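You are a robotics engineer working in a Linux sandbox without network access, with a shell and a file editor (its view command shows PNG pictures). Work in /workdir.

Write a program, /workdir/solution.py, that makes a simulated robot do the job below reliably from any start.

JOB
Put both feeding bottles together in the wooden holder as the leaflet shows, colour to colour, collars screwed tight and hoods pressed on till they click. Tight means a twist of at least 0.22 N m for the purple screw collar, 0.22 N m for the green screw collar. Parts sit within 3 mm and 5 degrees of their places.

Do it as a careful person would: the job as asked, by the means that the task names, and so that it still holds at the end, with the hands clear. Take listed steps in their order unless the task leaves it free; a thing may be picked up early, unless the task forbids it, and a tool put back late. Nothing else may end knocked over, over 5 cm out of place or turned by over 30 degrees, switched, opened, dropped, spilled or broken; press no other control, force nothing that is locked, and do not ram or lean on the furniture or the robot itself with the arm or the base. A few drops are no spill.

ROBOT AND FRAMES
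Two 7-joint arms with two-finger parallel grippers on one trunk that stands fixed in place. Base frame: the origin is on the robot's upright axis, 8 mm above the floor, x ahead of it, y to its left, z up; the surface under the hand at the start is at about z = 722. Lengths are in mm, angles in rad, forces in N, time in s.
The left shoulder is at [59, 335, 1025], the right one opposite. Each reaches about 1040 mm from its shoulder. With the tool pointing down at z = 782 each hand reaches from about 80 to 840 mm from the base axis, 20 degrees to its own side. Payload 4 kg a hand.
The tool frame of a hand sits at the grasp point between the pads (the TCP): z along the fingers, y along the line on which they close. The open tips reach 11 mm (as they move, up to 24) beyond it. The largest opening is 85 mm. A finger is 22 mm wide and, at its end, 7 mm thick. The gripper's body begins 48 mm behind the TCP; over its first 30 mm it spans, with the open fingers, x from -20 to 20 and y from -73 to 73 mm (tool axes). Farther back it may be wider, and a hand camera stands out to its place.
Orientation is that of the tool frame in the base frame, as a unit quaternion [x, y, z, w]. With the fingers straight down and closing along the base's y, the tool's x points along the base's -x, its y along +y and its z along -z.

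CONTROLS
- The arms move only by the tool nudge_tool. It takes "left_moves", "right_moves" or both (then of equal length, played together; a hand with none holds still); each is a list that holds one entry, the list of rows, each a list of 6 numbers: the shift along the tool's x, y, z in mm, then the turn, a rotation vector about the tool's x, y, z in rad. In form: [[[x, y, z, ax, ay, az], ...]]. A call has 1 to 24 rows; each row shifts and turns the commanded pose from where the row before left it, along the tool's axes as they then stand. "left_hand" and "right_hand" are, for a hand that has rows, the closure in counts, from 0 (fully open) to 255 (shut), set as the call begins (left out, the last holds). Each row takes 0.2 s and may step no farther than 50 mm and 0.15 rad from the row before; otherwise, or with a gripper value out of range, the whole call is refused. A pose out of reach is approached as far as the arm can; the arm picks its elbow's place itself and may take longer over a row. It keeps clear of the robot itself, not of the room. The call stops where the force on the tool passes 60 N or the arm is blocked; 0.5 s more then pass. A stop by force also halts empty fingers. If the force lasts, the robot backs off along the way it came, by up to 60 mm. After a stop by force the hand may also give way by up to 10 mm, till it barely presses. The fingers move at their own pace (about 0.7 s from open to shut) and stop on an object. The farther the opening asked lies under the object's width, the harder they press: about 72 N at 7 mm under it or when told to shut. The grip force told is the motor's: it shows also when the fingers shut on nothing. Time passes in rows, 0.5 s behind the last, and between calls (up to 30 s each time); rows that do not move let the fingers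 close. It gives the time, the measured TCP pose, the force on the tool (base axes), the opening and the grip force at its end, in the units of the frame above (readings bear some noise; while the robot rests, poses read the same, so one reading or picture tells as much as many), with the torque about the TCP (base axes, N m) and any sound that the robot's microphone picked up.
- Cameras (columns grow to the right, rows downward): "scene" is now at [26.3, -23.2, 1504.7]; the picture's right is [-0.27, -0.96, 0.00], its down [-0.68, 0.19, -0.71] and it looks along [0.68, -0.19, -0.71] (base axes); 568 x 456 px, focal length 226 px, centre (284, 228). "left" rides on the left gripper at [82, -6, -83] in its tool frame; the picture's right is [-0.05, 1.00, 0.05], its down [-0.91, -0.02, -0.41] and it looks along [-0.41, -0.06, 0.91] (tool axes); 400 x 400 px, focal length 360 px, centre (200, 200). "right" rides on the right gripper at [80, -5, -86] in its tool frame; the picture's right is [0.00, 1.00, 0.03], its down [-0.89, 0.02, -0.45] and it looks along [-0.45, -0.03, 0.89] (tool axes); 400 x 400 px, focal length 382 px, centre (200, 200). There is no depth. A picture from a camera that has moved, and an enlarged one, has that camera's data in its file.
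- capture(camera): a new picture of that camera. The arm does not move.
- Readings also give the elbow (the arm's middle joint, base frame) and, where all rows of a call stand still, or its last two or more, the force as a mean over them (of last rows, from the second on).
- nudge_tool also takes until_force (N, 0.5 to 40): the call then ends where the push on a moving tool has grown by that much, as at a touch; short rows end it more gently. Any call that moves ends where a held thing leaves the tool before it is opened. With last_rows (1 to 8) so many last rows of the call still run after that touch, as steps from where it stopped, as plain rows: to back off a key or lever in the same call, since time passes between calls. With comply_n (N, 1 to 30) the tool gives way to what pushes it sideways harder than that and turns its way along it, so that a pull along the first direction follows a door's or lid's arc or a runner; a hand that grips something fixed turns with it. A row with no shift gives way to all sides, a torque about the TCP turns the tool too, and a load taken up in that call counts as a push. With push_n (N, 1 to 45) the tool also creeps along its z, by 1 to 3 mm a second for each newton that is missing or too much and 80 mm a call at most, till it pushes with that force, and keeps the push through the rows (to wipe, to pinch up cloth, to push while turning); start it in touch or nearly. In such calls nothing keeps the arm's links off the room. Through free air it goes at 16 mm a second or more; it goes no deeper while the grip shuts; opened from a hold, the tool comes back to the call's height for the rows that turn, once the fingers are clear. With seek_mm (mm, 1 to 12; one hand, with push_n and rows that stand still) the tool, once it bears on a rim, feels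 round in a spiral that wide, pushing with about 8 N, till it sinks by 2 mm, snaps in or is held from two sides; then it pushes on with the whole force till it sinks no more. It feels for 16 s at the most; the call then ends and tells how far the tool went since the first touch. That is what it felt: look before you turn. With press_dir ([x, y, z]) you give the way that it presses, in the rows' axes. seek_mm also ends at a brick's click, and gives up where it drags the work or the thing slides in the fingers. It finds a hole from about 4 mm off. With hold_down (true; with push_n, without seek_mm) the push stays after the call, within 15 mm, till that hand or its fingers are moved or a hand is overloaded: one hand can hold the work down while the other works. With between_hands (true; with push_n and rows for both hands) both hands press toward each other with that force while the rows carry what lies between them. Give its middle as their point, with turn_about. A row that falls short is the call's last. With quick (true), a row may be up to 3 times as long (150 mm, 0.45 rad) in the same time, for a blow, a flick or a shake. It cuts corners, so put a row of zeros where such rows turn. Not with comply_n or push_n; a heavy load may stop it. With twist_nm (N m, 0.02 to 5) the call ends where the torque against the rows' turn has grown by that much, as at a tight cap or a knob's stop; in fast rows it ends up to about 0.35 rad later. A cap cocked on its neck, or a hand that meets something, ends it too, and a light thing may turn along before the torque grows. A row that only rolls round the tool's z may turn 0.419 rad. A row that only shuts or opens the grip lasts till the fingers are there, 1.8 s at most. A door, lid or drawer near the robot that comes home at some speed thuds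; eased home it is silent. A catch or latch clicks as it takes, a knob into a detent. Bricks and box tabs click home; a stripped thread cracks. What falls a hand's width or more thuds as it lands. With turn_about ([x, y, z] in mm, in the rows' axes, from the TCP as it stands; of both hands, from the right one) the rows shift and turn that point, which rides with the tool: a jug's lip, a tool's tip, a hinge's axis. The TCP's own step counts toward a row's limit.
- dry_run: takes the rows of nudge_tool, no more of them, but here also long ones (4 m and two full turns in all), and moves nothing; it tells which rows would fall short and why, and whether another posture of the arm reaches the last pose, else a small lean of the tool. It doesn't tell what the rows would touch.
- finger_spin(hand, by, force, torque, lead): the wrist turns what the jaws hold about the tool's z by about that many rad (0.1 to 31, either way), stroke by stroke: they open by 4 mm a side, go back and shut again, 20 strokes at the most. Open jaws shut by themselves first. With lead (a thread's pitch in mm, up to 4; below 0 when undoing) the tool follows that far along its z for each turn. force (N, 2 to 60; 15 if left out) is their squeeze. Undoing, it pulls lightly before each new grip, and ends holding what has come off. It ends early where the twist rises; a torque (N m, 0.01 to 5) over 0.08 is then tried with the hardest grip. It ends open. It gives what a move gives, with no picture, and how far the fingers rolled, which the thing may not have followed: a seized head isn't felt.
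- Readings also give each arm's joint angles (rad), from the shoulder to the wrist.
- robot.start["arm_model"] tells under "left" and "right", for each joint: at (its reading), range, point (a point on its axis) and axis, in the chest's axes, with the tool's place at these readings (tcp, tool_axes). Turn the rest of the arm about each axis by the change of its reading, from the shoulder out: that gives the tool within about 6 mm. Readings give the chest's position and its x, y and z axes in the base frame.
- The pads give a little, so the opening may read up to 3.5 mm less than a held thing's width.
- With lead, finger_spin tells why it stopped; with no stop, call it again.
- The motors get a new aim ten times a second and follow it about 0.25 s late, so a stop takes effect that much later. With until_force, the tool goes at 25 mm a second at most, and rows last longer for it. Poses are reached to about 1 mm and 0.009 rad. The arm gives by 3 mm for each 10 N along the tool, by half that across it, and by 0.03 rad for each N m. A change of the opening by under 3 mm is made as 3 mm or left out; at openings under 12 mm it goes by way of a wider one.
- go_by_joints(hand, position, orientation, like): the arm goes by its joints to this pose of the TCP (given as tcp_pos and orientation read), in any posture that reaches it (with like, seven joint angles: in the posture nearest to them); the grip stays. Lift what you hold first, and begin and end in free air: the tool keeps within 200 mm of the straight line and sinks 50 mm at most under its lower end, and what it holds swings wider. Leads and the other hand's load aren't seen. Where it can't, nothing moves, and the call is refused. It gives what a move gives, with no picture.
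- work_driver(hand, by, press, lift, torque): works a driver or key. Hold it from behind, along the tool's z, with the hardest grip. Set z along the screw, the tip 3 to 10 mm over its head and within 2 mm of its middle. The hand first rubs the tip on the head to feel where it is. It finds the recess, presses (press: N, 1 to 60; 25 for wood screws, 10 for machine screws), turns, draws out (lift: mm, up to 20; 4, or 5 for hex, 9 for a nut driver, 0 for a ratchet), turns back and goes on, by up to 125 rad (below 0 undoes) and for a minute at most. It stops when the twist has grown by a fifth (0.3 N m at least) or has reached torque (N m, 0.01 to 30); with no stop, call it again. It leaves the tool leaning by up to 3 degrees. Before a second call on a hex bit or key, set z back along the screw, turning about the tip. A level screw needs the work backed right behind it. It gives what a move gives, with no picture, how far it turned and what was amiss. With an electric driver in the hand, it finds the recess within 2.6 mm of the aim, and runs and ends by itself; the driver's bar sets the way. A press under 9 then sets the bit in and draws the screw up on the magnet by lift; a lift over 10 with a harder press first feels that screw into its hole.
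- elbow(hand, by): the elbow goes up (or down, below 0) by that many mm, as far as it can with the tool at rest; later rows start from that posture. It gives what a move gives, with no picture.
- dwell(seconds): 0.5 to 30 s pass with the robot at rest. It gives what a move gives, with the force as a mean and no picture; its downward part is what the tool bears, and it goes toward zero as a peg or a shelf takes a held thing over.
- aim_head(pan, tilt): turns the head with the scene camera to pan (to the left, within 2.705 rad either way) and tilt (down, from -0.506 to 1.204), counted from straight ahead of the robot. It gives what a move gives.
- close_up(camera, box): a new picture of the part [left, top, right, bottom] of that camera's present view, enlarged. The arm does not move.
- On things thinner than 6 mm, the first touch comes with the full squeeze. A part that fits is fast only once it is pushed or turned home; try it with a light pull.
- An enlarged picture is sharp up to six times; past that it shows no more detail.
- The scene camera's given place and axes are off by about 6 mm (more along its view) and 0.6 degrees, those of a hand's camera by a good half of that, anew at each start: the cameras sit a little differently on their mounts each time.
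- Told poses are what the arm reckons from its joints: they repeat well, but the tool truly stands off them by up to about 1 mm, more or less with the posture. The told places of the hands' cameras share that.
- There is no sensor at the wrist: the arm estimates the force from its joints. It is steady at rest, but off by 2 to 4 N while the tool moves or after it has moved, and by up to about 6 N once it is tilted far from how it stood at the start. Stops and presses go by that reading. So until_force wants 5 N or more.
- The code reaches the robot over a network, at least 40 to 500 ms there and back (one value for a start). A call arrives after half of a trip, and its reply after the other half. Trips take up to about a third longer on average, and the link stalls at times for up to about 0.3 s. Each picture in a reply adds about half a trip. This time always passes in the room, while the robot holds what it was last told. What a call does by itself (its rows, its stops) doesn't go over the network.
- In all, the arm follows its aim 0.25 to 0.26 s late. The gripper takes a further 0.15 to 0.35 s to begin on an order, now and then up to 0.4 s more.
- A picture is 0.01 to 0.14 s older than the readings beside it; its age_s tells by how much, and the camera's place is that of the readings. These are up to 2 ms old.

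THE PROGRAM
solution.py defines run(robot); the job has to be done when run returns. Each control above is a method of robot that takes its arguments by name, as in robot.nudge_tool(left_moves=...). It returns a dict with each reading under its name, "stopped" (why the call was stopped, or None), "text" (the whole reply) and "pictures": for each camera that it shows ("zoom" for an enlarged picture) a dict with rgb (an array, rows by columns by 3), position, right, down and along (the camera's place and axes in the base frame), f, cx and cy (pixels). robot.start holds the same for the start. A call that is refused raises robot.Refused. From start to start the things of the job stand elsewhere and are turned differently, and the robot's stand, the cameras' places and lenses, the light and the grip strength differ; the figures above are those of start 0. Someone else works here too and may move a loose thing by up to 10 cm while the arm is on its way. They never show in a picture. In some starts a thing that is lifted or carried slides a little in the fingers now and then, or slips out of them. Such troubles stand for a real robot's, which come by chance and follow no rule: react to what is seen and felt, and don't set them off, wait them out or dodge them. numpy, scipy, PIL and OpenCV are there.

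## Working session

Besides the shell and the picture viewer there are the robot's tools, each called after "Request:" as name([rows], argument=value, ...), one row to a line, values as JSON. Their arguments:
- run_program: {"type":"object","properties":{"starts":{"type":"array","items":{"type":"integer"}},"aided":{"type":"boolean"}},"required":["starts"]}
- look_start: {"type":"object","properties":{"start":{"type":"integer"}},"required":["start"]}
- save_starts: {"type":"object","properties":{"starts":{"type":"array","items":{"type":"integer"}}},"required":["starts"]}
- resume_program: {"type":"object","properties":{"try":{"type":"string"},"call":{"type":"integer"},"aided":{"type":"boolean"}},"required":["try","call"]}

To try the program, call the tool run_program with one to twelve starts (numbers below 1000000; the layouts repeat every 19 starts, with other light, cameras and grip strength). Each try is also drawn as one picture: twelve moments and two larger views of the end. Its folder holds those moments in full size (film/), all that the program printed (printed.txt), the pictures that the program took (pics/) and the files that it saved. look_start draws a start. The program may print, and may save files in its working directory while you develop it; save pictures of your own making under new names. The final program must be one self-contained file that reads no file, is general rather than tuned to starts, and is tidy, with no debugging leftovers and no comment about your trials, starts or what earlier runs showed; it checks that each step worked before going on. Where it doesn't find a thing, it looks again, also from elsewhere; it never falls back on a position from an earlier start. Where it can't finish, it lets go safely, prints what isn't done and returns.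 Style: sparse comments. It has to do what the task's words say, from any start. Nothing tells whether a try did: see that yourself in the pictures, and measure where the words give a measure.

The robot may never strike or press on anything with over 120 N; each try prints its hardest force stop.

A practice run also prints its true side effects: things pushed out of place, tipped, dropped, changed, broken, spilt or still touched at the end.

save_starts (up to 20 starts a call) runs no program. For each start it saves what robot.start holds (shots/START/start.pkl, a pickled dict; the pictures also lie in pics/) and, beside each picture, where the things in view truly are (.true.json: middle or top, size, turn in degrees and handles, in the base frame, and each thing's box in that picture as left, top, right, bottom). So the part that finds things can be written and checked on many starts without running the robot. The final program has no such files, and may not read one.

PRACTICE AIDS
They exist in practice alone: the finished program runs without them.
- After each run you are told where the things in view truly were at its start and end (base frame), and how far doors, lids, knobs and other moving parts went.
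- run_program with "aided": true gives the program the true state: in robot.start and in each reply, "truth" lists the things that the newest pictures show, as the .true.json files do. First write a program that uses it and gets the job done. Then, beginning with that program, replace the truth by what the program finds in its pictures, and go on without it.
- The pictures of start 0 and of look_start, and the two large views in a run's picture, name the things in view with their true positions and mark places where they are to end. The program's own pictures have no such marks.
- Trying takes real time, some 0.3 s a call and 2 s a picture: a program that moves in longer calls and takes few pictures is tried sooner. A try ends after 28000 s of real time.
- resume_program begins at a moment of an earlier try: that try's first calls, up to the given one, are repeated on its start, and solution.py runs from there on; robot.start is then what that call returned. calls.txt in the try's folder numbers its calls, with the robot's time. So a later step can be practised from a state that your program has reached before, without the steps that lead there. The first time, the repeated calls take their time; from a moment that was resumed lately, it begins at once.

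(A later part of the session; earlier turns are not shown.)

```bash
cd /workdir && sed -n 1,420p src/h_job.py
```

```text
# ---------------------------------------------------------------- the job

SURE = 0.38
TOUCH = 7
PUSH = 50
# The twist asked for, and what the torque reading may add in a slow turn.
PROOF = 0.22 + 0.14
# A grip makes these oval, so they are let go this far over their seats and then pushed home.
SOFT = {"teat": 7, "hood": 0}


def name_of(kind, colour):
    return f"{colour} {kind}" if kind not in PAINTS else f"{kind} of the {colour} bottle"


def solve_cameras(marks, sights):
    """The hand cameras' errors, the marks' places, the table's height and the scale.

    Each hand saw one mark from several sides: `sights` holds its (view, fitted body) pairs.
    """
    def unpack(x):
        rows = x[2:].reshape(-1, 8)
        return rows[:, :6], [Body(mark.kind, [*row[6:], x[0]], x[1], colour=mark.colour)
                             for mark, row in zip(marks, rows)]

    def misfit(x):
        out = []
        for error, mark, pairs in zip(*unpack(x), sights):
            out.append(error / [2.5, 2.5, 2.5, 0.005, 0.005, 0.005])
            for view, body in pairs:
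                true = view.corrected(error)
                seen = view.axes @ (body.middle - view.eye) * mark.scale / body.scale
                off = true.axes @ (mark.middle - true.eye) - seen
                out.append((off - 0.7 * unit(seen) * (off @ unit(seen))) / 0.25)
        return np.concatenate(out)

    start = np.concatenate([[marks[0].p[2], marks[0].scale], *([0] * 6 + [*mark.p[:2]] for mark in marks)])
    result = least_squares(misfit, least_squares(misfit, start, x_scale="jac").x, x_scale="jac", loss="soft_l1")
    return *unpack(result.x), float(np.sqrt(np.mean(result.fun ** 2)))


class Strokes:
    """Turns a collar on, gripping it anew at `yaw` for each stroke."""

    def __init__(self, hand, collar, home, yaw, tilt, pressing):
        self.hand, self.collar, self.home, self.yaw, self.tilt, self.pressing = hand, collar, home, yaw, tilt, pressing
        self.lead = 0.5 * collar.scale

    def regrip(self, under):
        """Goes back and shuts the fingers to `under` mm less than the collar's width; gives their force."""
        hand, now = self.hand, heading(np.cross(UP, self.hand.R[:, 1]))
        by = (self.yaw - now + 0.5) % (2 * np.pi) - 0.5
        poses = [grasp_pose(self.collar, a, self.tilt) for a in np.linspace(now, now + by, int(abs(by) / 0.14) + 2)]
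        if hand.follow(poses)["stopped"]:
            raise Trouble("the hand met something beside the collar")
        if length(hand.p - poses[-1][0]) > 0.7:
            hand.move(*poses[-1])
        hand.grip(0 if self.pressing else width_of(self.collar) - under)
        if not hand.grips or abs(hand.opening - width_of(self.collar)) > 6:
            raise Trouble("the fingers missed the collar")
        return float(hand.reading("grip_force"))

    def twist(self, by, step, torque):
        """Turns and lets go; tells whether the torque was reached."""
        hand, collar = self.hand, self.collar
        back = hand.press(min(PUSH, hand.reading("grip_force") / 2))[0] if self.pressing else None
        p, R = hand.p, hand.R
        turns = [(turn(-UP * a), 2 + self.lead * a) for a in np.linspace(0, by, int(by / step) + 2)]
        stopped = hand.follow([(collar.p + T @ (p - collar.p) - UP * down, T @ R) for T, down in turns],
                              twist_nm=torque)["stopped"]
        if not stopped:
            collar.p[2] = max(self.home, collar.p[2] - self.lead * by)
        if not stopped and self.pressing:
            hand.move(hand.p + back)
        hand.grip(width_of(collar) + SNUG)
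        return "torque" in str(stopped)

    def run_down(self, stroke, again):
        """Turns the collar to its stop with a grip that can slip, then tries it slowly with the full grip."""
        def proved():
            force = self.regrip(20)
            return self.twist(min(stroke, 0.3), 0.02, PROOF if again else np.clip(0.009 * force, PROOF, 0.6))

        to_go, under = (self.collar.p[2] - self.home) / self.lead, 7
        for turned in np.arange(stroke, to_go + stroke + 8, stroke):
            under = np.clip(under * 35 / self.regrip(under), 3, 20)
            if (self.twist(stroke, 0.12, 0.5) or turned > to_go + 1) and proved() and proved():
                return True
        return False


class Job:
    def __init__(self, robot):
        self.rig = Rig(robot)
        self.hands = [Hand(self.rig, name) for name in SIDES]
        self.table = Table()
        self.plan = Planner(self.table, self.hands)
        self.head_error = np.zeros(6)
        self.marks, self.sights, self.mark_pixels, self.poor_marks = [], [], [], []
        self.overview = None
        self.misses, self.fumbles, self.lost = 0, 0, {}
        self.staged = None
        self.doubtful = None
        self.turned, self.fast = [], []

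    # moving about

    def travel(self, hand, p, R):
        up, over, down, posture = self.plan.path(hand, p, R)
        for pose, far in ((up, False), (over, True), (down, False)):
            shift, spin = length(pose[0] - hand.p), length(turn_of(pose[1] @ hand.R.T))
            if far and (shift > 90 or spin > 0.2):
                hand.swing_to(*pose, posture)
            elif (shift > 3 or spin > 0.02) and hand.move(*pose)["stopped"]:
                raise Trouble(f"the {hand.name} hand was stopped on its way")

    def park(self, hand):
        if length(hand.p - hand.rest[0]) > 20:
            self.travel(hand, *hand.rest)

    def rise(self, hand):
        """Lifts the hand straight up till it and its load are clear."""
        p, R = hand.p, hand.R
        top = p
        for up in range(0, 160, 10):
            q = hand.joints(p + UP * up, R)
            if q is not None:
                top = p + UP * up
                if self.plan.gap(hand, top, R, q) > 15:
                    break
        if top[2] > p[2] + 1:
            hand.move(top, step=12)

    def approach(self, hand, p, R, body):
        """Takes the hand near (p, R), to where it sees a body."""
        self.travel(hand, *self.plan.vantage(hand, p, R, body))

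    def line_up(self, hand, p, R):
        """Brings the hand from where it looked to just at or over (p, R)."""
        if length((hand.p - p)[:2]) > 25 or hand.p[2] < p[2] - 15 or length(turn_of(R @ hand.R.T)) > 0.2:
            self.travel(hand, p, R)
        hand.settle(at_height(p, hand.p[2]), R)

    # looking

    def survey(self):
        """Maps the table from a mosaic of the head camera's close-ups."""
        for hand in self.hands:
            self.park(hand)
        whole = View.of(self.rig.call("capture", camera="scene")["pictures"]["scene"])
        self.table.rim = Sighting(whole, self.table).rim()
        pixels = whole.project(np.array([[*p, self.table.z + up] for p in self.table.rim for up in (0, 60)]))
        zoom = 800 / whole.f
        tile = (whole.size / zoom).astype(int)
        low, high = (np.clip(v, 0, whole.size - tile) for v in (pixels.min(axis=0), pixels.max(axis=0) - tile))
        mosaic = View(cv2.resize(whole.rgb, None, fx=zoom, fy=zoom), whole.eye, whole.axes, whole.f * zoom,
                      (whole.centre + 0.5) * zoom - 0.5)
        steps = [np.linspace(a, b, int(np.ceil((b - a) / n)) + 1).astype(int) for a, b, n in zip(low, high, tile)]
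        for corner in itertools.product(*steps):
            box = np.r_[corner, corner + tile].tolist()
            part = View.of(self.rig.call("close_up", camera="scene", box=box)["pictures"]["zoom"])
            k = mosaic.f / part.f
            cv2.warpAffine(part.rgb, np.c_[k * np.eye(2), mosaic.centre - k * part.centre], mosaic.size.tolist(),
                           mosaic.rgb, cv2.INTER_LINEAR, cv2.BORDER_TRANSPARENT)
        self.overview = mosaic.cropped((low + high + tile) / 2 * zoom, ((high - low + tile) / 2 + [10, 50]) * zoom)
        self.read_overview()

    def read_overview(self):
        self.table.take_in(self.overview.corrected(self.head_error), [h.held for h in self.hands if h.held])

    def sweep(self, likely):
        """Takes a hand's camera over some likely places, then over the whole table; gives (hand, sighting)."""
        table = self.table
        grid = [np.array([x, y, table.z]) for x in (470, 660, 850) for y in range(-560, 561, 280)]
        looks = [(at_height(spot, table.z), 350, *way) for way in ((0, 0.4), (1.5, 0), (-1.5, 0)) for spot in likely]
        looks += [(spot, 420, 0, 0.4) for spot in sorted(grid, key=lambda spot: length(spot - likely[0]))]
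        for spot, distance, yaw, tilt in looks:
            hand = min(self.hands, key=lambda h: length(h.shoulder - spot))
            out = heading(spot - hand.shoulder)
            tools = [turn(level(out - np.pi / 2) * lean) @ tool_axes(out + yaw, tilt) for lean in (0, 0.2, 0.4, 0.6, -0.3)]
            poses = [(spot - R @ (hand.lens.eye + distance * hand.lens.axes[2]), R) for R in tools]
            self.park(self.plan.other(hand))
            for pose in self.plan.clear_poses(hand, poses, 20)[:1]:
                self.travel(hand, *pose)
                yield hand, Sighting(hand.look(), table)

    def find_holder(self):
        table = self.table
        for _, sighting in self.sweep([np.array([*table.rim.mean(axis=0), table.z])]):
            for holder in sighting.find([("holder", None)], table.bodies()):
                return table.move_holder(holder)
        raise Trouble("the holder is nowhere to be seen")

    def hunt(self, sort):
        """Looks from nearby for a part that the head camera does not show well."""
        for hand, sighting in self.sweep([*self.lost.get(sort, []), self.table.holder.p]):
            for guesses in sighting.hints(*sort):
                match = self.glance(hand, guesses[0], 25)
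                body = wobbled(match, [match(guess, ASKEW, 8, 4) for guess in guesses])
                if body.score > SURE + 0.08 and sighting.paint_area(body) > 60:
                    return body
        raise Trouble(f"the {sort[0]} is nowhere to be seen")

    def locate(self, sort):
        table = self.table
        if self.misses >= 2:
            self.misses, table.loose = 0, [b for b in table.loose if b.sort != sort]
        elif all(b.sort != sort for b in table.loose):
            self.survey()
        if all(b.sort != sort for b in table.loose):
            table.loose.append(self.hunt(sort))
        return [b for b in table.loose if b.sort == sort]

    def screens(self, hand, body):
        return hand.screens(hand.p, hand.R) + self.table.bodies(but=[body])

    def calibrate(self, hand):
        """Finds the error of a hand's camera by looking at one small part from several sides."""
        table = self.table

        def unfitness(body):
            room = table.clearance(np.array([[*body.at(90), 0]]), [body])
            return (abs(length((body.p - hand.shoulder)[:2]) - 480) / 100 + (80 - room) / 25 + 5 * body.lean
                    + ("insert", "collar", "teat").index(body.kind) / 2 - 2 * body.score
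                    + 3 * sum(length(body.p - p) < 20 for p in self.poor_marks))

        mark = min((b for b in table.loose if b.kind in ("insert", "collar", "teat")), key=unfitness, default=None)
        if mark is None:
            raise Trouble("no small part is to be seen")
        self.park(self.plan.other(hand))
        self.poor_marks.append(mark.p)
        out, guess, pairs = heading(mark.p - hand.shoulder), mark, []
        for yaw, tilt, distance in ((0, 0, 230), (-2, 0, 190), (0, 0.45, 200), (0, -0.2, 300), (2, 0, 190)):
            tools = [turn(level(out - np.pi / 2) * lean) @ tool_axes(out + yaw, tilt) for lean in np.arange(0, 1, 0.1)]
            poses = [(guess.middle - R[:, 2] * (distance + more), R) for R in tools for more in (0, 60)]
            poses = self.plan.clear_poses(hand, poses, 35)
            if not poses:
                continue
            self.travel(hand, *poses[0])
            search = 24 if pairs else 42
            view, screens = hand.look(guess, search), self.screens(hand, mark)
            free = freedom((10, 10, 10), (0.005, 0.005, 0))
            body = clearest(fit(view, guess.posed(guess.p + k * (guess.middle - view.eye)), free, screens, search)
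                            for k in np.linspace(-0.12, 0.12, 13))
            if body.score > SURE:
                pairs.append((view, body))
                middle = view.on_plane(view.project(body.middle), mark.middle[2])
                scale = body.scale * length(middle - view.eye) / length(body.middle - view.eye)
                guess = Body(mark.kind, at_height(middle, mark.p[2]), scale, colour=mark.colour)
            elif not pairs:
                break
        if len(pairs) < 4:
            raise Trouble(f"the {hand.name} camera lost sight of its mark")
        errors, marks, misfit = solve_cameras([*self.marks, guess], [*self.sights, pairs])
        if misfit > 1.5:
            raise Trouble(f"the {hand.name} camera's views disagree")
        self.marks, self.poor_marks = marks, []
        self.sights.append(pairs)
        self.mark_pixels.append(self.overview.corrected(self.head_error).project(mark.middle))
        hand.table_tint = np.median(np.vstack([tints(view.rgb).reshape(-1, 3) for view, _ in pairs]), axis=0)
        for each, error in zip(self.hands, errors):
            each.camera_error = error
        table.z, table.scale, table.loose = marks[0].p[2], marks[0].scale, []
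        self.align_head()

    def align_head(self):
        """Corrects the head camera so that it sees the marks where the hands measured them."""
        spread = np.array([5, 5, 8, 0.008, 0.008, 0.008])
        places = np.array([mark.middle for mark in self.marks])

        def misfit(x):
            return np.r_[x, (self.overview.corrected(x * spread).project(places) - self.mark_pixels).ravel()]

        self.head_error = least_squares(misfit, np.zeros(6)).x * spread
        self.read_overview()

    def glance(self, hand, body, margin):
        """Takes a close-up of a body. Gives a function that fits a guess to it, by outline and by colour."""
        view, screens = hand.look(body, margin), self.screens(hand, body)
        painted = paints(tints(view.rgb) - hand.table_tint, self.table.tint, hue_only=True)

        def match(guess, free, search, reach=2.0, tries=1):
            seen = clearest(fit(view, guess, free, screens, search, reach, rank=rank) for rank in range(tries))
            if abs(guess.bottom - self.table.z) < 2 and abs(free[2]).max() < 1:
                seen.p = seen.p + along_sight(view, seen, self.table.z)
            seen.score *= min(1, 2 * paint_share(view, painted, seen, screens), 3 * share_shown(view, seen, screens))
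            return seen

        return match

    def examine(self, hand, body, search):
        """Measures a loose part anew and enters it in the map."""
        table, match = self.table, self.glance(hand, body, search + 4)
        seen = match(body, ASKEW if table.perched(body) else sliding(body, 4, 0.7), search, tries=4)
        if search > 10:
            plain = body.lean < 0.1 and seen.score > 0.55
            guesses = [pose.posed(pose.p + at_height(body.middle - pose.middle, 0))
                       for pose in table.poses(*body.sort, fallen=True) if abs(pose.axis[2]) > 0.99 or not plain]
            rivals = [seen, clearest(match(guess, sliding(guess, 4, 0.7), search, 3) for guess in guesses)]
            rivals += [] if plain else [wobbled(match, rivals)]
            doubts = 0.08 * table.perched(body), 0.02, 0.1
            seen = rivals[np.argmax([b.score - doubt - table.afloat(b, [body]) for b, doubt in zip(rivals, doubts)])]
        table.loose.remove(body)
        if seen.score < SURE:
            self.misses, self.lost[body.sort] = self.misses + 1, [body.middle]
            raise Trouble(f"the {body.kind} is not where it was seen")
        table.loose.append(seen)
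        self.staged = seen if body is self.staged else None
        return seen

    def examine_held(self, hand):
        """Measures how the load sits in the fingers."""
        if not hand.grips:
            raise Trouble(f"the {hand.held.kind} has slipped out of the fingers")
        p, R, guess = hand.p, hand.R, hand.load
        view, pivot = hand.look(guess, 10), p + R[:, 2] * (tip_reach(hand.opening) - 7)
        free, screens = freedom((2, 0.7, 2), (0.015, 0.05, 0), R), [Fingers(p, R, hand.opening)]
        seen = fit(view, guess, free, screens, reach=1.5, pivot=pivot)
        for tilt, drop in itertools.product((0, -0.12, 0.12, -0.3, 0.3), (0, 5, 10)):
            if seen.score < 0.6:
                slid = guess.posed(guess.p - UP * drop).turned(turn(R[:, 1] * tilt), pivot)
                slid = fit(view, slid, 2 * free, screens, 7, pivot=pivot)
                seen = slid if slid.score > seen.score + 0.03 else seen
        if seen.score < 0.8 * SURE:
            raise Trouble(f"the {guess.kind} does not sit in the fingers as it should")
        hand.held = seen.seen_from(p, R)

    def base_of(self, colour):
        """The thing by which the next part's seat is measured."""
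        return ([self.table.holder] + [b for b in self.table.stacks[colour] if b.kind != "tube"])[-1]

    def examine_fixed(self, hand, colour):
        """Measures anew where a bottle, or its empty hole, is."""
        table, body = self.table, self.base_of(colour)
        seen = self.glance(hand, body, 16)(body, sliding(body, 3, 0.7), 14, tries=4)
        if seen.score < 0.85 * SURE:
            raise Trouble(f"the {body.kind} is not where it was")
        if body is table.holder:
            table.move_holder(seen)
        else:
            table.move_stack(colour, seen.p)

    # handling

    def lower(self, hand, p, R, step=2.5):
        """Moves down to p, feeling for a touch; tells how far short it ended."""
        touches = 0
        for _ in range(12):
            before = hand.p[2]
            goal = p if before - p[2] < 16 * step else at_height(p, before - 12 * step)
            touched = bool(hand.move(goal, R, step, until_force=TOUCH)["stopped"])
            touches += touched
            if hand.p[2] < p[2] + 2.7 or hand.p[2] > before - 0.7 or touches == 3 or (goal is p and not touched):
                break
        return hand.p[2] - p[2]

    def pick(self, hand, body, yaw, tilt):
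        """Lifts a part, unless it turns out to lie in a way that needs another grip; tells whether it did."""
        table, width, planned = self.table, width_of(body, tilt), body
        self.park(self.plan.other(hand))
        hand.grip(width + SPARE)
        p, R = grasp_pose(body, yaw, tilt)
        rise = UP * max(55, body.surface[:, 2].max() + 40 - p[2])
        self.approach(hand, p + rise, R, body)
        for search in (22, 8, 8, 8):
            if search > 10 or share_shown(hand.camera(hand.p, hand.R), body, self.screens(hand, body)) > 0.3:
                body = self.examine(hand, body, search)
            if angle(planned.axis, body.axis) > 0.3 or abs(planned.middle[2] - body.middle[2]) > 15:
                return False
            self.fumbles += search > 10
            body.R = swing(planned.axis, body.axis) @ planned.R
            p, R = grasp_pose(body, yaw, tilt)
            slack = 7 if table.perched(body) else 3
            if length(hand.p - p) < slack:
                break
            if search > 10:
                self.line_up(hand, p + rise, R)
            else:
                hand.settle(at_height(p, hand.p[2]), R)
            if self.lower(hand, p, R, 5) > slack:
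                raise Trouble(f"the fingers met something beside the {body.kind}")
        hand.settle(p, R)
        closed = width - (4.5 if body.kind == "hood" else 7)
        hand.grip(closed)
        if hand.reading("grip_force") < 1.5:
            hand.grip(closed - 3.3)
        table.loose.remove(body)
        if not hand.grips or hand.opening > width + 4:
            hand.grip(width + SPARE)
            raise Trouble(f"the fingers missed the {body.kind}")
        squash = min(1, hand.opening / width) if body.kind in SOFT else 1
        held = Body(body.kind, body.p, body.scale, body.R @ turn(UP * yaw), body.colour, squash)
        hand.held = held.seen_from(hand.p, hand.R)
        hand.held.p[1] -= hand.held.at(GRIPS[body.kind][1])[1]
        if hand.move(hand.p + rise, step=12)["stopped"] or not hand.grips:
            raise Trouble(f"the {body.kind} did not come up with the hand")
        self.misses = self.fumbles = 0
        return True

    def upright_pose(self, hand, R, foot, axis=UP):
        """The tool's pose, near R, in which its load stands at `foot`."""
        R = swing(R @ hand.held.axis, axis) @ R
        return foot - R @ hand.held.p, R

    def release(self, hand):
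        """Lets go and lifts the hand clear; gives the body as it was left."""
        load = hand.load
        hand.grip(width_of(load, hand.load_tilt) + SPARE)
        hand.held = None
        hand.move(hand.p + UP * max(40, load.surface[:, 2].max() + 38 - hand.p[2]), step=15)
        return Body(load.kind, load.p, load.scale, load.R, load.colour)

    def set_down(self, hand, goal, R):
        """Puts the load on a bare place of the table."""
        self.travel(hand, *self.upright_pose(hand, R, goal.p + UP * 40, goal.axis))
        self.examine_held(hand)
        p, R = self.upright_pose(hand, hand.R, goal.p, goal.axis)
        hand.settle(p + UP * 12, R)
```

```bash
cd /workdir && sed -n 420,720p src/h_job.py
```

```text
        hand.settle(p + UP * 12, R)
        self.lower(hand, p - UP, R)
        self.table.loose.append(goal.posed(at_height(self.release(hand).p, goal.p[2])))

    def drag(self, body):
        """Draws a part that the fingers cannot get round to a freer place."""
        self.misses += 1
        hand, p, R, _ = self.plan.dragging(body)
        self.park(self.plan.other(hand))
        self.approach(hand, p + UP * 60, R, body)
        body = self.examine(hand, body, 22)
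        hand, p, R, shift = self.plan.dragging(body)
        self.park(self.plan.other(hand))
        self.travel(hand, p + UP * 60, R)
        hand.grip(0)
        self.table.loose.remove(body)
        self.misses, self.fumbles, self.lost[body.sort] = 0, 0, [body.middle + shift]
        on_it = hand.move(p, step=2.5, until_force=5)["stopped"]
        hand.move(hand.p + shift - UP * 3 * bool(on_it), step=4, until_force=2 * TOUCH)
        hand.move(hand.p + UP * 50, step=15)
        hand.grip(40)

    def put_on(self, hand, colour):
        """Sets the load into its seat on one of the bottles."""
        table, kind, self.doubtful = self.table, hand.held.kind, colour
        stack, seat, rim = table.stacks[colour], table.seat(kind, colour), table.rim_of(colour)
        cost, yaw = self.plan.best_yaw(hand, hand.held.posed(seat, np.eye(3)), hand.load_tilt, stack, rim + 45 - seat[2])
        if not np.isfinite(cost):
            raise Trouble("its seat is out of reach with this grip")
        R = tool_axes(yaw, hand.load_tilt)
        for _ in range(4):
            p, R = self.upright_pose(hand, R, at_height(seat, rim + 22))
            self.approach(hand, p, R, self.base_of(colour))
            self.examine_fixed(hand, colour)
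            self.examine_held(hand)
            seat = table.seat(kind, colour)
            p, R = self.upright_pose(hand, hand.R, seat)
            self.travel(hand, p + UP * (rim + 20 - seat[2]), R)
            hand.settle(p + UP * (rim + 5 - seat[2]), R)
            goal = p + UP * SOFT.get(kind, -1)
            short = self.lower(hand, goal, R)
            if short > 6 and kind not in SOFT and hand.grips:
                hand.nudge([np.zeros(6)] * 5, push_n=10, seek_mm=4, press_dir=(-UP @ hand.R).tolist())
                short = self.lower(hand, at_height(hand.p, goal[2]), R)
            if 2.7 < short < 10 and kind not in SOFT and hand.grips:
                back, _ = hand.press(PUSH / 2)
                short = hand.p[2] - goal[2]
                hand.move(hand.p + back)
            if short < 6 or not hand.grips:
                break
            hand.move(p + UP * (rim + 22 - seat[2]), step=10)
        else:
            raise Trouble(f"the {kind} does not go into its seat")
        felt_home = hand.grips and short < 2.7
        stack.append(self.release(hand).posed(seat, np.eye(3)))
        if not self.seated(hand, colour):
            raise Trouble(f"the {kind} is not in its seat")
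        if felt_home and kind in ("insert", "tube") and stack[-1].p[2] < seat[2] + 2.5:
            self.fast.append(stack[-1])
        self.doubtful, self.plan.tried = None, []

    def seated(self, hand, colour):
        """Looks whether the newest part of a bottle sits upright on it; if not, it counts as loose again."""
        table, stack = self.table, self.table.stacks[colour]
        part = stack[-1]
        self.approach(hand, hand.p, hand.R, part)
        table.loose = [b for b in table.loose if b.sort != part.sort or not table.perched(b)]
        match, free = self.glance(hand, part, 14), freedom((2, 2, 2), (0.04, 0.04, 0))
        home, put_on = (table.seat(part.kind, colour, heights) for heights in (HOME, PUT_ON))
        seen = clearest(match(part.posed(at_height(home, z)), free, search)
                        for z in np.arange(home[2], put_on[2] + 6, 3.5) for search in (0, 12))
        for lift, lean, a in itertools.product((7, 18), (0.1, 0.4, 0.7), HEADINGS[::4]):
            if seen.score < 0.45 and part not in self.turned + self.fast:
                askew = part.posed(put_on + UP * lift)
                askew = match(askew.turned(turn(level(a) * lean), askew.middle), 2.5 * free, 16, 3)
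                seen = askew if askew.score > max(seen.score, SURE) + 0.08 else seen
        if seen.score > 0.85 * SURE and seen.lean < 0.2 and seen.p[2] < put_on[2] + 10:
            table.move_stack(colour, seen.p)
            part.p[2] = max(seen.p[2], home[2]) if part.kind != "bottle" and part not in self.fast else home[2]
            return True
        if part in self.turned:
            raise Trouble("the collar is not where it was")
        stack.pop()
        table.loose += [seen] if seen.score > SURE else []
        return False

    def review(self, colour):
        """Finds out how far a bottle has really got; its next part may be on it if that is not on the table."""
        table, stack = self.table, self.table.stacks[colour]
        missing = table.missing(table.stacked() + [b for b in table.loose if not table.perched(b)])
        for sort in [sort_of(kind, colour) for kind in ORDER[len(stack):][:1]]:
            if sort in missing and set(stack[1:]) <= set(self.fast):
                stack.append(Body(sort[0], table.seat(sort[0], colour), table.scale, colour=sort[1]))
        before = list(table.loose)
        while stack and set(table.loose) <= set(before):
            hand, R = self.plan.reach_for(stack[-1], stack + [b for b in table.loose if table.perched(b)])
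            self.park(self.plan.other(hand))
            self.approach(hand, stack[-1].top + UP * 60, R, stack[-1])
            if self.seated(hand, colour):
                break
        self.doubtful = None
        self.read_overview()

    def add(self, kind, colour):
        """Fetches a part and puts it on its bottle, with stops on the table where it has to be gripped anew."""
        table = self.table
        for hand in self.hands:
            if hand.held:
                return self.put_on(hand, colour)
        for _ in range(8):
            self.doubtful = colour
            bodies = self.locate(sort_of(kind, colour))
            seat, stack = table.seat(kind, colour), table.stacks[colour]
            side = np.sign(seat[1] - table.holder.p[1])
            body = max(bodies, key=lambda b: side * b.p[1] + 2000 * (b is self.staged or table.perched(b)))
            self.doubtful = colour if table.perched(body) else None
            rise = table.rim_of(colour) + 45 - seat[2]
            (cost, hand, tilt, yaw, _), apart = self.plan.carry(body, body.posed(seat, np.eye(3)), stack, rise)
            goal = None
            if cost >= (12 if kind == "tube" or body is self.staged else apart + 0.6):
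                detour = self.plan.stopover(body)
                if detour[0] < cost + 2 and (cost == np.inf or body is not self.staged):
                    cost, hand, tilt, yaw, goal_yaw, goal = detour
            if cost == np.inf or (self.fumbles >= 3 and body.lean > 0.3):
                self.drag(body)
                continue
            self.plan.tried.append((hand, tilt))
            if self.pick(hand, body, yaw, tilt):
                if not goal:
                    return self.put_on(hand, colour)
                self.set_down(hand, goal, goal.R @ tool_axes(goal_yaw, tilt))
                self.staged = table.loose[-1]
            self.plan.tried.pop()
        raise Trouble(f"the {kind} cannot be gripped well")

    def enclose(self, hand, part, yaw, tilt, rise, low=None):
        """Brings the open fingers down round a bottle or its collar."""
        hand.grip(width_of(part) + SNUG)
        p, R = grasp_pose(part, yaw, tilt, low)
        self.approach(hand, p + UP * rise, R, self.base_of(part.colour))
        self.examine_fixed(hand, part.colour)
        p, R = grasp_pose(part, yaw, tilt, low)
        self.line_up(hand, p + UP * rise, R)
        if self.lower(hand, p, R, 5) > 3:
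            raise Trouble(f"the fingers met something beside the {part.kind}")
        hand.settle(p, R)

    def screw(self, colour):
        """Screws a collar tight. The other hand holds the bottle; where it cannot, the bottle is pressed down."""
        table, stack = self.table, self.table.stacks[colour]
        bottle, collar = stack[0], stack[-1]
        home, again = table.seat("collar", colour, HOME)[2], collar in self.turned
        (hand, yaw, tilt, stroke), hold = self.plan.screwing(stack)
        helper, self.doubtful = self.plan.other(hand), colour
        self.park(hand if hold else helper)
        if hold:
            self.enclose(helper, bottle, *hold, 130 * table.scale, STEADY_AT)
            helper.grip(width_of(bottle) - 14)
            if not helper.grips:
                raise Trouble("the fingers missed the bottle")
        self.enclose(hand, collar, yaw - stroke / 2, tilt, 65)
        self.turned.append(collar)
        tight = Strokes(hand, collar, home, yaw, tilt, pressing=not hold).run_down(stroke, again)
        hand.move(hand.p + UP * 65, step=15)
        self.seated(hand, colour)
        if hold:
            self.park(hand)
            helper.grip(width_of(bottle) + SNUG)
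            helper.move(helper.p + UP * 130 * table.scale, step=15)
        if not tight or collar.p[2] > home + (3 if again else 1.2):
            raise Trouble("the collar has not come tight yet")
        self.mark_fast(colour)

    def mark_fast(self, colour):
        part = self.table.stacks[colour][-1]
        part.p = self.table.seat(part.kind, colour, HOME)
        self.fast.append(part)
        self.doubtful = None

    def push_home(self, colour):
        """Presses a bottle's newest part home with the shut finger tips, and feels how high it then stands."""
        table, stack = self.table, self.table.stacks[colour]
        part, self.doubtful = stack[-1], colour
        hand, R = self.plan.reach_for(part, stack)
        tip = lowest_tip(R)
        self.park(self.plan.other(hand))
        self.approach(hand, part.top - tip + UP * 30, R, self.base_of(colour))
        self.examine_fixed(hand, colour)
        self.travel(hand, part.top - tip + UP * 30, R)
        hand.grip(0)
        hand.settle(part.top - tip + UP * 12, R)
        top = part.posed(table.seat(part.kind, colour, HOME)).top
        self.lower(hand, top - tip, R)
        back, snapped = hand.press(18 if part.kind in ("tube", "teat") else PUSH)
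        proud = (hand.p + tip - top)[2]
        hand.move(hand.p + back + UP * 30, step=15)
        hand.grip(width_of(part) + SPARE)
        if not self.seated(hand, colour) or (proud < -5.5 and part.kind != "teat" and not snapped):
            raise Trouble(f"the {part.kind} has left its seat")
        if proud > 5.5 and part.top[2] > top[2] + 3 and not snapped:
            table.loose.append(stack.pop())
            self.doubtful = None
        if proud > (4.5 if snapped else 2) or (part.kind == "teat" and part.top[2] > top[2] + 3):
            raise Trouble(f"the {part.kind} does not go home")
        self.mark_fast(colour)

    # keeping on

    def withdraw(self, keep):
        """Frees and parks the hands. Unless `keep`, they put down what they still hold."""
        for hand in sorted(self.hands, key=lambda h: h.R[2, 2]):
            if hand.held and not hand.grips:
                self.lost[hand.held.sort], hand.held = [hand.p], None
            if hand.reading("contact_force")[2] > 12:
                hand.move(hand.p + UP * 0.7 * hand.reading("contact_force")[2])
            if not hand.held:
                hand.grip(hand.opening + 15)
            self.rise(hand)
            if hand.held and not keep:
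                self.put_aside(hand)
            self.park(hand)

    def put_aside(self, hand):
        """Lowers the load onto a bare place and lets go; upright if the arm can, but a tube aslant."""
        leans = (1.5, -1.5, 1, -1, 0.5, -0.5) if hand.held.kind == "tube" else (0, None)
        for lean, spot, a in itertools.product(leans, self.table.free_spots()[:40:4], (0, 0.8, -0.8)):
            R = turn(UP * (heading(spot - hand.shoulder) + a - heading(np.cross(UP, hand.R[:, 1])))) @ hand.R
            R = R if lean is None else self.upright_pose(hand, R, spot, turn(R[:, 1] * lean) @ UP)[1]
            load = hand.held.carried(spot - R @ hand.held.middle, R).resting(spot[2])
            p = load.p - R @ hand.held.p
            if hand.joints(p, R) is not None and self.plan.clear_poses(hand, [(p + UP * 40, R)], 25):
                self.travel(hand, p + UP * 40, R)
                self.lower(hand, p - UP, R)
                return self.release(hand)
        raise Trouble(f"there is no place to put the {hand.held.kind} down")

    def recover(self, keep):
        self.withdraw(keep)
        self.survey()
        if self.doubtful and not any(hand.held for hand in self.hands):
            self.review(self.doubtful)

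    def begin(self):
        self.rig.call("aim_head", pan=0.0, tilt=0.9)
        for hand in self.hands:
            hand.swing_to(*hand.rest, hand.joints(*hand.rest))
        self.survey()

    def steps_left(self):
        """What is still to do, in the leaflet's order, as (name, method, arguments)."""
        table = self.table
        if table.clutter is None:
            yield "looking over the table", self.begin, []
        for hand in self.hands[len(self.marks):]:
            yield f"checking the {hand.name} camera", self.calibrate, [hand]
        if not table.holder:
            yield "finding the holder", self.find_holder, []
        far_first = sorted(COLOURS, key=lambda colour: -table.seat("bottle", colour)[0]) if table.holder else COLOURS
        for (k, kind), colour in itertools.product(enumerate(ORDER), far_first):
            stack = table.stacks[colour]
            if len(stack) <= k:
                yield f"placing the {name_of(kind, colour)}", self.add, [kind, colour]
            if k and not (len(stack) > k and stack[k] in self.fast):
                fasten = self.screw if kind == "collar" else self.push_home
                yield f"fastening the {name_of(kind, colour)}", fasten, [colour]

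    def run(self):
        failures, upset = Counter(), False
        while (step := next(self.steps_left(), None)) and failures[step[0]] < 10:
            name, method, arguments = step
            if upset and self.table.clutter is not None:
                method, arguments = self.recover, [failures[name] == 1]
            upset = not attempt(name, method, *arguments)
            failures[name] += upset
        any(attempt("drawing back", self.withdraw, False) for _ in range(3))
        left = [name for name, _, _ in self.steps_left()]
        print("Not done: " + ", ".join(left) if left else "Both bottles are put together.")


def attempt(name, method, *arguments):
    try:
        method(*arguments)
    except (Trouble, ArithmeticError, LookupError, ValueError, cv2.error) as trouble:
        print(f"While {name}: {trouble}")
        return False
    return True


def run(robot):
    Job(robot).run()
```

```bash
cd /workdir && cat src/c_fit.py src/e_table.py
```

```text
# ---------------------------------------------------------------- fitting outlines

class View:
    """A picture with its camera: `eye` is its place, the rows of `axes` its right, down and along."""

    def __init__(self, rgb, eye, axes, f, centre):
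        self.rgb, self.eye, self.axes, self.f = rgb, eye, axes, f
        self.centre = np.array(centre, float)
        self.size = np.array(rgb.shape[1::-1])
        self._slopes = None

    @classmethod
    def of(cls, picture):
        u, _, vt = np.linalg.svd([picture["right"], picture["down"], picture["along"]])
        centre = picture["cx"] - 0.5, picture["cy"] - 0.5
        return cls(np.asarray(picture["rgb"]), np.array(picture["position"], float), u @ vt, picture["f"], centre)

    def corrected(self, error):
        """The view with its camera shifted and turned, along and about its own axes."""
        return View(self.rgb, self.eye + error[:3] @ self.axes, turn(error[3:]).T @ self.axes, self.f, self.centre)

    def project(self, points):
        q = (points - self.eye) @ self.axes.T
        return q[..., :2] / np.maximum(q[..., 2:], 1.0) * self.f + self.centre

    def on_plane(self, pixels, z):
        flat = (np.asarray(pixels, float) - self.centre) / self.f
        ray = np.concatenate([flat, np.ones_like(flat[..., :1])], axis=-1) @ self.axes
        return self.eye + ray * (z - self.eye[2]) / np.minimum(ray[..., 2:], -0.02)

    def mm_per_pixel(self, point):
        return max((point - self.eye) @ self.axes[2], 1.0) / self.f

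    def shows(self, pixels, margin=3):
        return ((pixels >= margin) & (pixels < self.size - 1 - margin)).all(axis=-1)

    def shrunk(self, factor):
        if factor > 0.9:
            return self
        rgb = cv2.resize(self.rgb, None, fx=factor, fy=factor, interpolation=cv2.INTER_AREA)
        return View(rgb, self.eye, self.axes, self.f * factor, (self.centre + 0.5) * factor - 0.5)

    def cropped(self, pixel, half):
        low = np.clip(pixel - half, 0, self.size - 8).astype(int)
        high = np.clip(pixel + half, low + 8, self.size).astype(int)
        return View(self.rgb[low[1]:high[1], low[0]:high[0]], self.eye, self.axes, self.f, self.centre - low)

    def contrast(self, pixels, normals):
        """Edge strength across the normals at the pixels (n, m, 2), in units of the grain."""
        if self._slopes is None:
            image = cv2.GaussianBlur(np.log(self.rgb.astype(np.float32) + 25), (0, 0), 0.9)
            grey = image.mean(axis=2, keepdims=True)
            image = grey + 1.8 * (image - grey)
            dx, dy = cv2.Scharr(image, -1, 1, 0) / 32, cv2.Scharr(image, -1, 0, 1) / 32
            grain = np.clip(np.percentile(np.sqrt((dx * dx + dy * dy).sum(axis=2)), 35), 0.005, 0.012)
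            self._slopes = dx / grain, dy / grain
        where = np.ascontiguousarray(pixels, np.float32)
        dx, dy = (cv2.remap(d, where, None, cv2.INTER_LINEAR) for d in self._slopes)
        nx, ny = (normals[:, None, None, k].astype(np.float32) for k in (0, 1))
        across, along = dx * nx + dy * ny, dy * nx - dx * ny
        across, along = (np.sqrt(np.einsum("ijk,ijk->ij", d, d)) for d in (across, along))
        return np.maximum(across - 1.3 * along, 0)

    def mask(self, body, painted=False):
        mask = np.zeros(self.size[::-1], np.uint8)
        quads = body.world(body.shape.patches(painted))
        facing = np.cross(quads[:, 3] - quads[:, 1], quads[:, 2] - quads[:, 0])
        quads = quads[np.sum(facing * (self.eye - quads[:, 0]), axis=1) > 0]
        for quad in np.round(np.clip(self.project(quads), -4000, 4000) * 4).astype(np.int32):
            cv2.fillConvexPoly(mask, quad, 1, shift=2)
        return mask > 0


def image_normals(view, points, tangents):
    return unit(view.project(points + tangents * 0.1) - view.project(points))[:, ::-1] * [1, -1]


def outline(view, body, screens=(), spacing=4.0):
    """A body's visible edges: points in space, their pixels and their normals in the picture."""
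    gap = np.clip(spacing * view.mm_per_pixel(body.middle), 0.9, 5.0)
    points, tangents = body.edges(view.eye, gap)
    keep = view.shows(view.project(points))
    for screen in screens:
        keep &= ~screen.hides(points, view.eye)
    points, tangents = points[keep], tangents[keep]
    return points, view.project(points), image_normals(view, points, tangents)


def share_shown(view, body, screens):
    points = body.edges(view.eye, 5.0)[0]
    seen = view.shows(view.project(points), 10)
    for screen in screens:
        seen &= ~screen.hides(points, view.eye)
    return seen.sum() / max(len(seen), 1)


def nearest_edges(view, pixels, normals, reach):
    """For each pixel, the offset along its normal of the likeliest edge, and how clear that is (0 to 1)."""
    offsets = np.arange(-np.ceil(reach) - 0.5, np.ceil(reach) + 0.6, 0.5)
    c = view.contrast(pixels[:, None] + normals[:, None] * offsets[:, None], normals)
    before, here, after = c[:, :-2], c[:, 1:-1], c[:, 2:]
    clear = here ** 2 / (here ** 2 + 6) * ((here >= before) & (here > after))
    k = np.argmax(clear * here ** 0.15 * np.exp(-(offsets[1:-1] / reach) ** 2), axis=1)
    a, b, d, clear = (v[np.arange(len(k)), k] for v in (before, here, after, clear))
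    return offsets[k + 1] + 0.25 * np.clip((a - d) / (a - 2 * b + d - 1e-6), -1, 1), clear


def slide(view, body, screens, reach, rank):
    """The shift in pixels, up to `reach` mm, that lays an outline best (rank 0) or next best on the picture's edges."""
    small = view.shrunk(view.mm_per_pixel(body.middle) / max(0.3, reach / 26))
    _, pixels, normals = outline(small, body, screens, 3.0)
    if len(pixels) < 10:
        return np.zeros(2)
    n = int(np.ceil(reach / small.mm_per_pixel(body.middle)))
    shifts = np.mgrid[-n:n + 1, -n:n + 1].reshape(2, -1).T
    shifts = shifts[np.hypot(*shifts.T) <= n]
    skip = len(pixels) // 160 + 1
    c = small.contrast(pixels[::skip, None] + shifts, normals[::skip])
    score = (c / (c + 5)).mean(axis=0) * (1 - 0.1 * (np.hypot(*shifts.T) / n) ** 2)
    for _ in range(rank):
        score[np.hypot(*(shifts - shifts[np.argmax(score)]).T) < 3.5] = 0
    return shifts[np.argmax(score)] * view.f / small.f


def freedom(shift, tilt=(0, 0, 0), R=np.eye(3)):
    """How far a fit may move a body: expected errors along and about the columns of R."""
    return np.kron(np.eye(2), R) * np.array([*shift, *tilt], float)


def along_sight(view, body, floor):
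    """The shift along the line of sight that brings a body to within a millimetre of resting on a level."""
    sight, off = body.middle - view.eye, floor - body.bottom
    return sight * (off - np.clip(off, -1, 1)) / min(sight[2], -0.5 * length(sight))


def clearest(bodies):
    return max(bodies, key=lambda body: body.score)


def fit(view, guess, free, screens=(), search=0.0, reach=2.0, pivot=None, rank=0):
    """The body near `guess` whose outline matches the picture; its score is the share that does."""
    pivot = guess.middle if pivot is None else pivot

    def posed(x):
        d = free @ x
        R = turn(d[3:])
        return guess.posed(pivot + d[:3] + R @ (guess.p - pivot), R @ guess.R)

    def flow(points, x):
        arm = points - pivot - (free @ x)[:3]
        moves = free[:3].T[:, None] + np.cross(free[3:].T[:, None], arm)
        return (view.project(points + moves * 1e-3) - view.project(points)) * 1e3

    x = np.zeros(6)
    if search:
        J = flow(guess.middle[None], x)[:, 0].T
        x = J.T @ np.linalg.solve(J @ J.T + 0.01 * np.eye(2), slide(view, guess, screens, search, rank))
    fine = view.mm_per_pixel(guess.middle)
    tolerance = max(0.22, 0.9 * fine)
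    for span in np.geomspace(max(reach, 2.5 * fine, search / 16), 2 * tolerance, 6):
        points, pixels, normals = outline(view, posed(x), screens)
        if len(points) < 12:
            return posed(x)
        offset, clear = nearest_edges(view, pixels, normals, span / fine)
        J = (flow(points, x) * normals).sum(axis=2).T * fine
        step = np.zeros(6)
        for spread in (span, span / 2, span / 3):
            w = clear / (1 + ((offset * fine - J @ step) / spread) ** 2) ** 2
            w *= min(1, 60 / len(w)) / tolerance ** 2
            step = np.linalg.solve((J.T * w) @ J + np.eye(6), (J.T * w) @ offset * fine - x)
        x = x + step
    body = posed(x)
    body.score = float(np.mean(clear * np.exp(-0.5 * ((offset * fine - J @ step) / tolerance) ** 2)))
    return body



# ---------------------------------------------------------------- the table

ORDER = ("bottle", "insert", "tube", "teat", "collar", "hood")
# Height of each part's foot over the bottle's foot: as it is put on, and screwed or pressed home.
PUT_ON = {"bottle": 0, "insert": 114, "tube": 44, "teat": 124, "collar": 118, "hood": 129.3}
HOME = {**PUT_ON, "collar": 110.3, "hood": 122.3}
CELL = 10.0
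CELLS = np.stack(np.meshgrid(np.arange(200, 1300, CELL), np.arange(-900, 900, CELL), np.arange(0, 500, CELL),
                             indexing="ij"), axis=-1)


def sort_of(kind, colour):
    return kind, None if kind in PAINTS else colour


class Table:
    """What is known of the table and the things on it."""

    def __init__(self):
        self.z, self.scale, self.tint = 728.0, 1.0, np.array([-0.24, 0.17, -0.52])
        self.rim = self.holder = self.stand = self.clutter = None
        self.loose = []
        self.stacks = {colour: [] for colour in COLOURS}

    def bodies(self, but=()):
        every = [self.holder, self.stand, *self.loose, *self.stacked()]
        return [b for b in every if b and b not in but]

    def stacked(self):
        return [b for stack in self.stacks.values() for b in stack]

    def perched(self, body):
        """Whether a part leans or lies on something other than the table."""
        return body.bottom > self.z + 9 or min(abs(body.lean - lean) for lean in [0, *FALLEN[body.kind]]) > 0.06

    def afloat(self, body, but=()):
        """Whether a pose is one that a part could not stay in, having nothing to lean on."""
        return self.perched(body) and self.clearance(np.pad(body.surface, ((0, 0), (0, 1))), but) > 8

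    def inset(self, p):
        return cv2.pointPolygonTest(self.rim, (float(p[0]), float(p[1])), True)

    def bare_points(self):
        points = CELLS[::2, ::2, 0].reshape(-1, 3) + UP * self.z
        if self.rim is None:
            return points[(abs(points[:, :2] - [600, -50]) < [170, 400]).all(axis=1)]
        return points[[self.inset(p) > 20 for p in points]]

    def poses(self, kind, colour, fallen):
        """The ways in which a thing may rest on the table."""
        upright = Body(kind, UP * self.z, self.scale, colour=colour)
        if kind == "holder":
            return [upright.posed(upright.p, turn(UP * a)) for a in HEADINGS / 2]
        poses = [upright.posed(upright.at(SHAPES["stand"].floor)) if kind == "tube" else upright]
        for lean in FALLEN[kind] if fallen else ():
            poses += leaning(upright, lean, self.z)
        return poses

    def hole(self, colour):
        return self.holder.hole(1 if colour == "purple" else -1)

    def seat(self, kind, colour, heights=PUT_ON):
        """Where a part's foot goes."""
        hole, stack = self.hole(colour), self.stacks[colour]
        return at_height(stack[0].p if stack else hole, hole[2] + heights[kind] * self.scale)

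    def rim_of(self, colour):
        """The height that a part has to clear on its way to a seat."""
        return max(b.top[2] for b in [self.holder, *self.stacks[colour]])

    def move_holder(self, holder):
        """Takes the holder's new place, with what stands in it. Its x axis starts out to the left."""
        old = self.holder if self.stacked() else None
        if holder.R[:, 0] @ (old.R[:, 0] if old else [0, 1, 0]) < 0:
            holder = holder.turned(turn(UP * np.pi), holder.p)
        self.holder = holder.posed(at_height(holder.p, self.z), turn(UP * heading(holder.R[:, 0])))
        for colour in COLOURS:
            self.move_stack(colour, self.hole(colour))

    def move_stack(self, colour, place):
        for body in self.stacks[colour]:
            body.p = at_height(place, body.p[2])

    def missing(self, known):
        sorts = [sort_of(kind, colour) for kind in ORDER for colour in COLOURS]
        for body in known:
            if body.sort in sorts:
                sorts.remove(body.sort)
        return sorts

    def take_in(self, view, held=()):
        """Renews the map from a view of the whole table; what is hidden now stays where it was."""
        self.tint = Sighting(view, self).top_tint()
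        sighting = Sighting(view, self)
        self.rim = sighting.rim()
        if self.stacked():
            holder = sighting.follow_holder()
            moved = max(min(length(holder.hole(a) - self.holder.hole(b)) for a in (1, -1)) for b in (1, -1))
            if holder.score > 0.3 and moved > 6:
                self.move_holder(holder)
        else:
            for holder in sighting.find([("holder", None)], []):
                self.move_holder(holder)
        remembered, self.loose = self.loose, [b for b in self.loose if self.perched(b)]
        known = self.bodies(but=[self.stand])
        self.loose += sighting.find(self.missing([*known, *held]), known)
        covered = sighting.covered(self.bodies())
        for body in remembered:
            apart = all(length(body.middle - b.middle) > 25 for b in self.loose)
            if apart and body.sort in self.missing([*self.bodies(), *held]) and covered[view.mask(body)].mean() > 0.3:
                self.loose.append(body)
        tubes = [b for b in self.loose if b.kind == "tube" and b.lean < 0.3]
        if tubes:
            self.stand = sighting.find_stand(tubes, self.bodies(but=[self.stand]))
        self.map_clutter(sighting)

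    def map_clutter(self, sighting):
        """Whatever else stands on the table is taken to fill the space that it hides."""
        other = ~sighting.painted["table"] & ~grown(sighting.covered(self.bodies()), 5 / sighting.grain)
        filled = sighting.sample(opened(other, 24 / sighting.grain), CELLS + UP * self.z)
        filled[..., 0] &= np.array([[self.inset(p) > 10 for p in row] for row in CELLS[:, :, 0]])
        filled = np.logical_and.accumulate(filled & (CELLS[..., 2] < 290), axis=2)
        filled[-1, -1, 0] = True
        self.clutter = ndimage.distance_transform_edt(~filled) * CELL - CELL / 2

    def clearance(self, balls, but=()):
        """The least gap between balls (x, y, z, radius) and the things on the table."""
        points, radii = balls[:, :3], balls[:, 3]
        cells = (points - CELLS[0, 0, 0] - UP * self.z) / CELL
        gap = (ndimage.map_coordinates(self.clutter, cells.T, order=1, mode="nearest") - radii).min()
        for body in self.bodies(but):
            if (np.linalg.norm(points - body.middle, axis=1) - radii).min() - body.span < min(gap, 80):
                gap = min(gap, (body.distance(points) - radii).min())
        return min(gap, 80)

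    def free_spots(self, but=()):
        """Bare places that both hands reach, the best first."""
        spots = [np.array([x, y, self.z]) for x in range(420, 660, 20) for y in range(-240, 241, 20)]

        def merit(spot):
            room = self.clearance(np.array([[*spot, 0]]), but)
            return min(room, self.inset(spot) - 20) - 0.1 * length(spot[:2] - [500, 0])

        return sorted(spots, key=merit, reverse=True)
```

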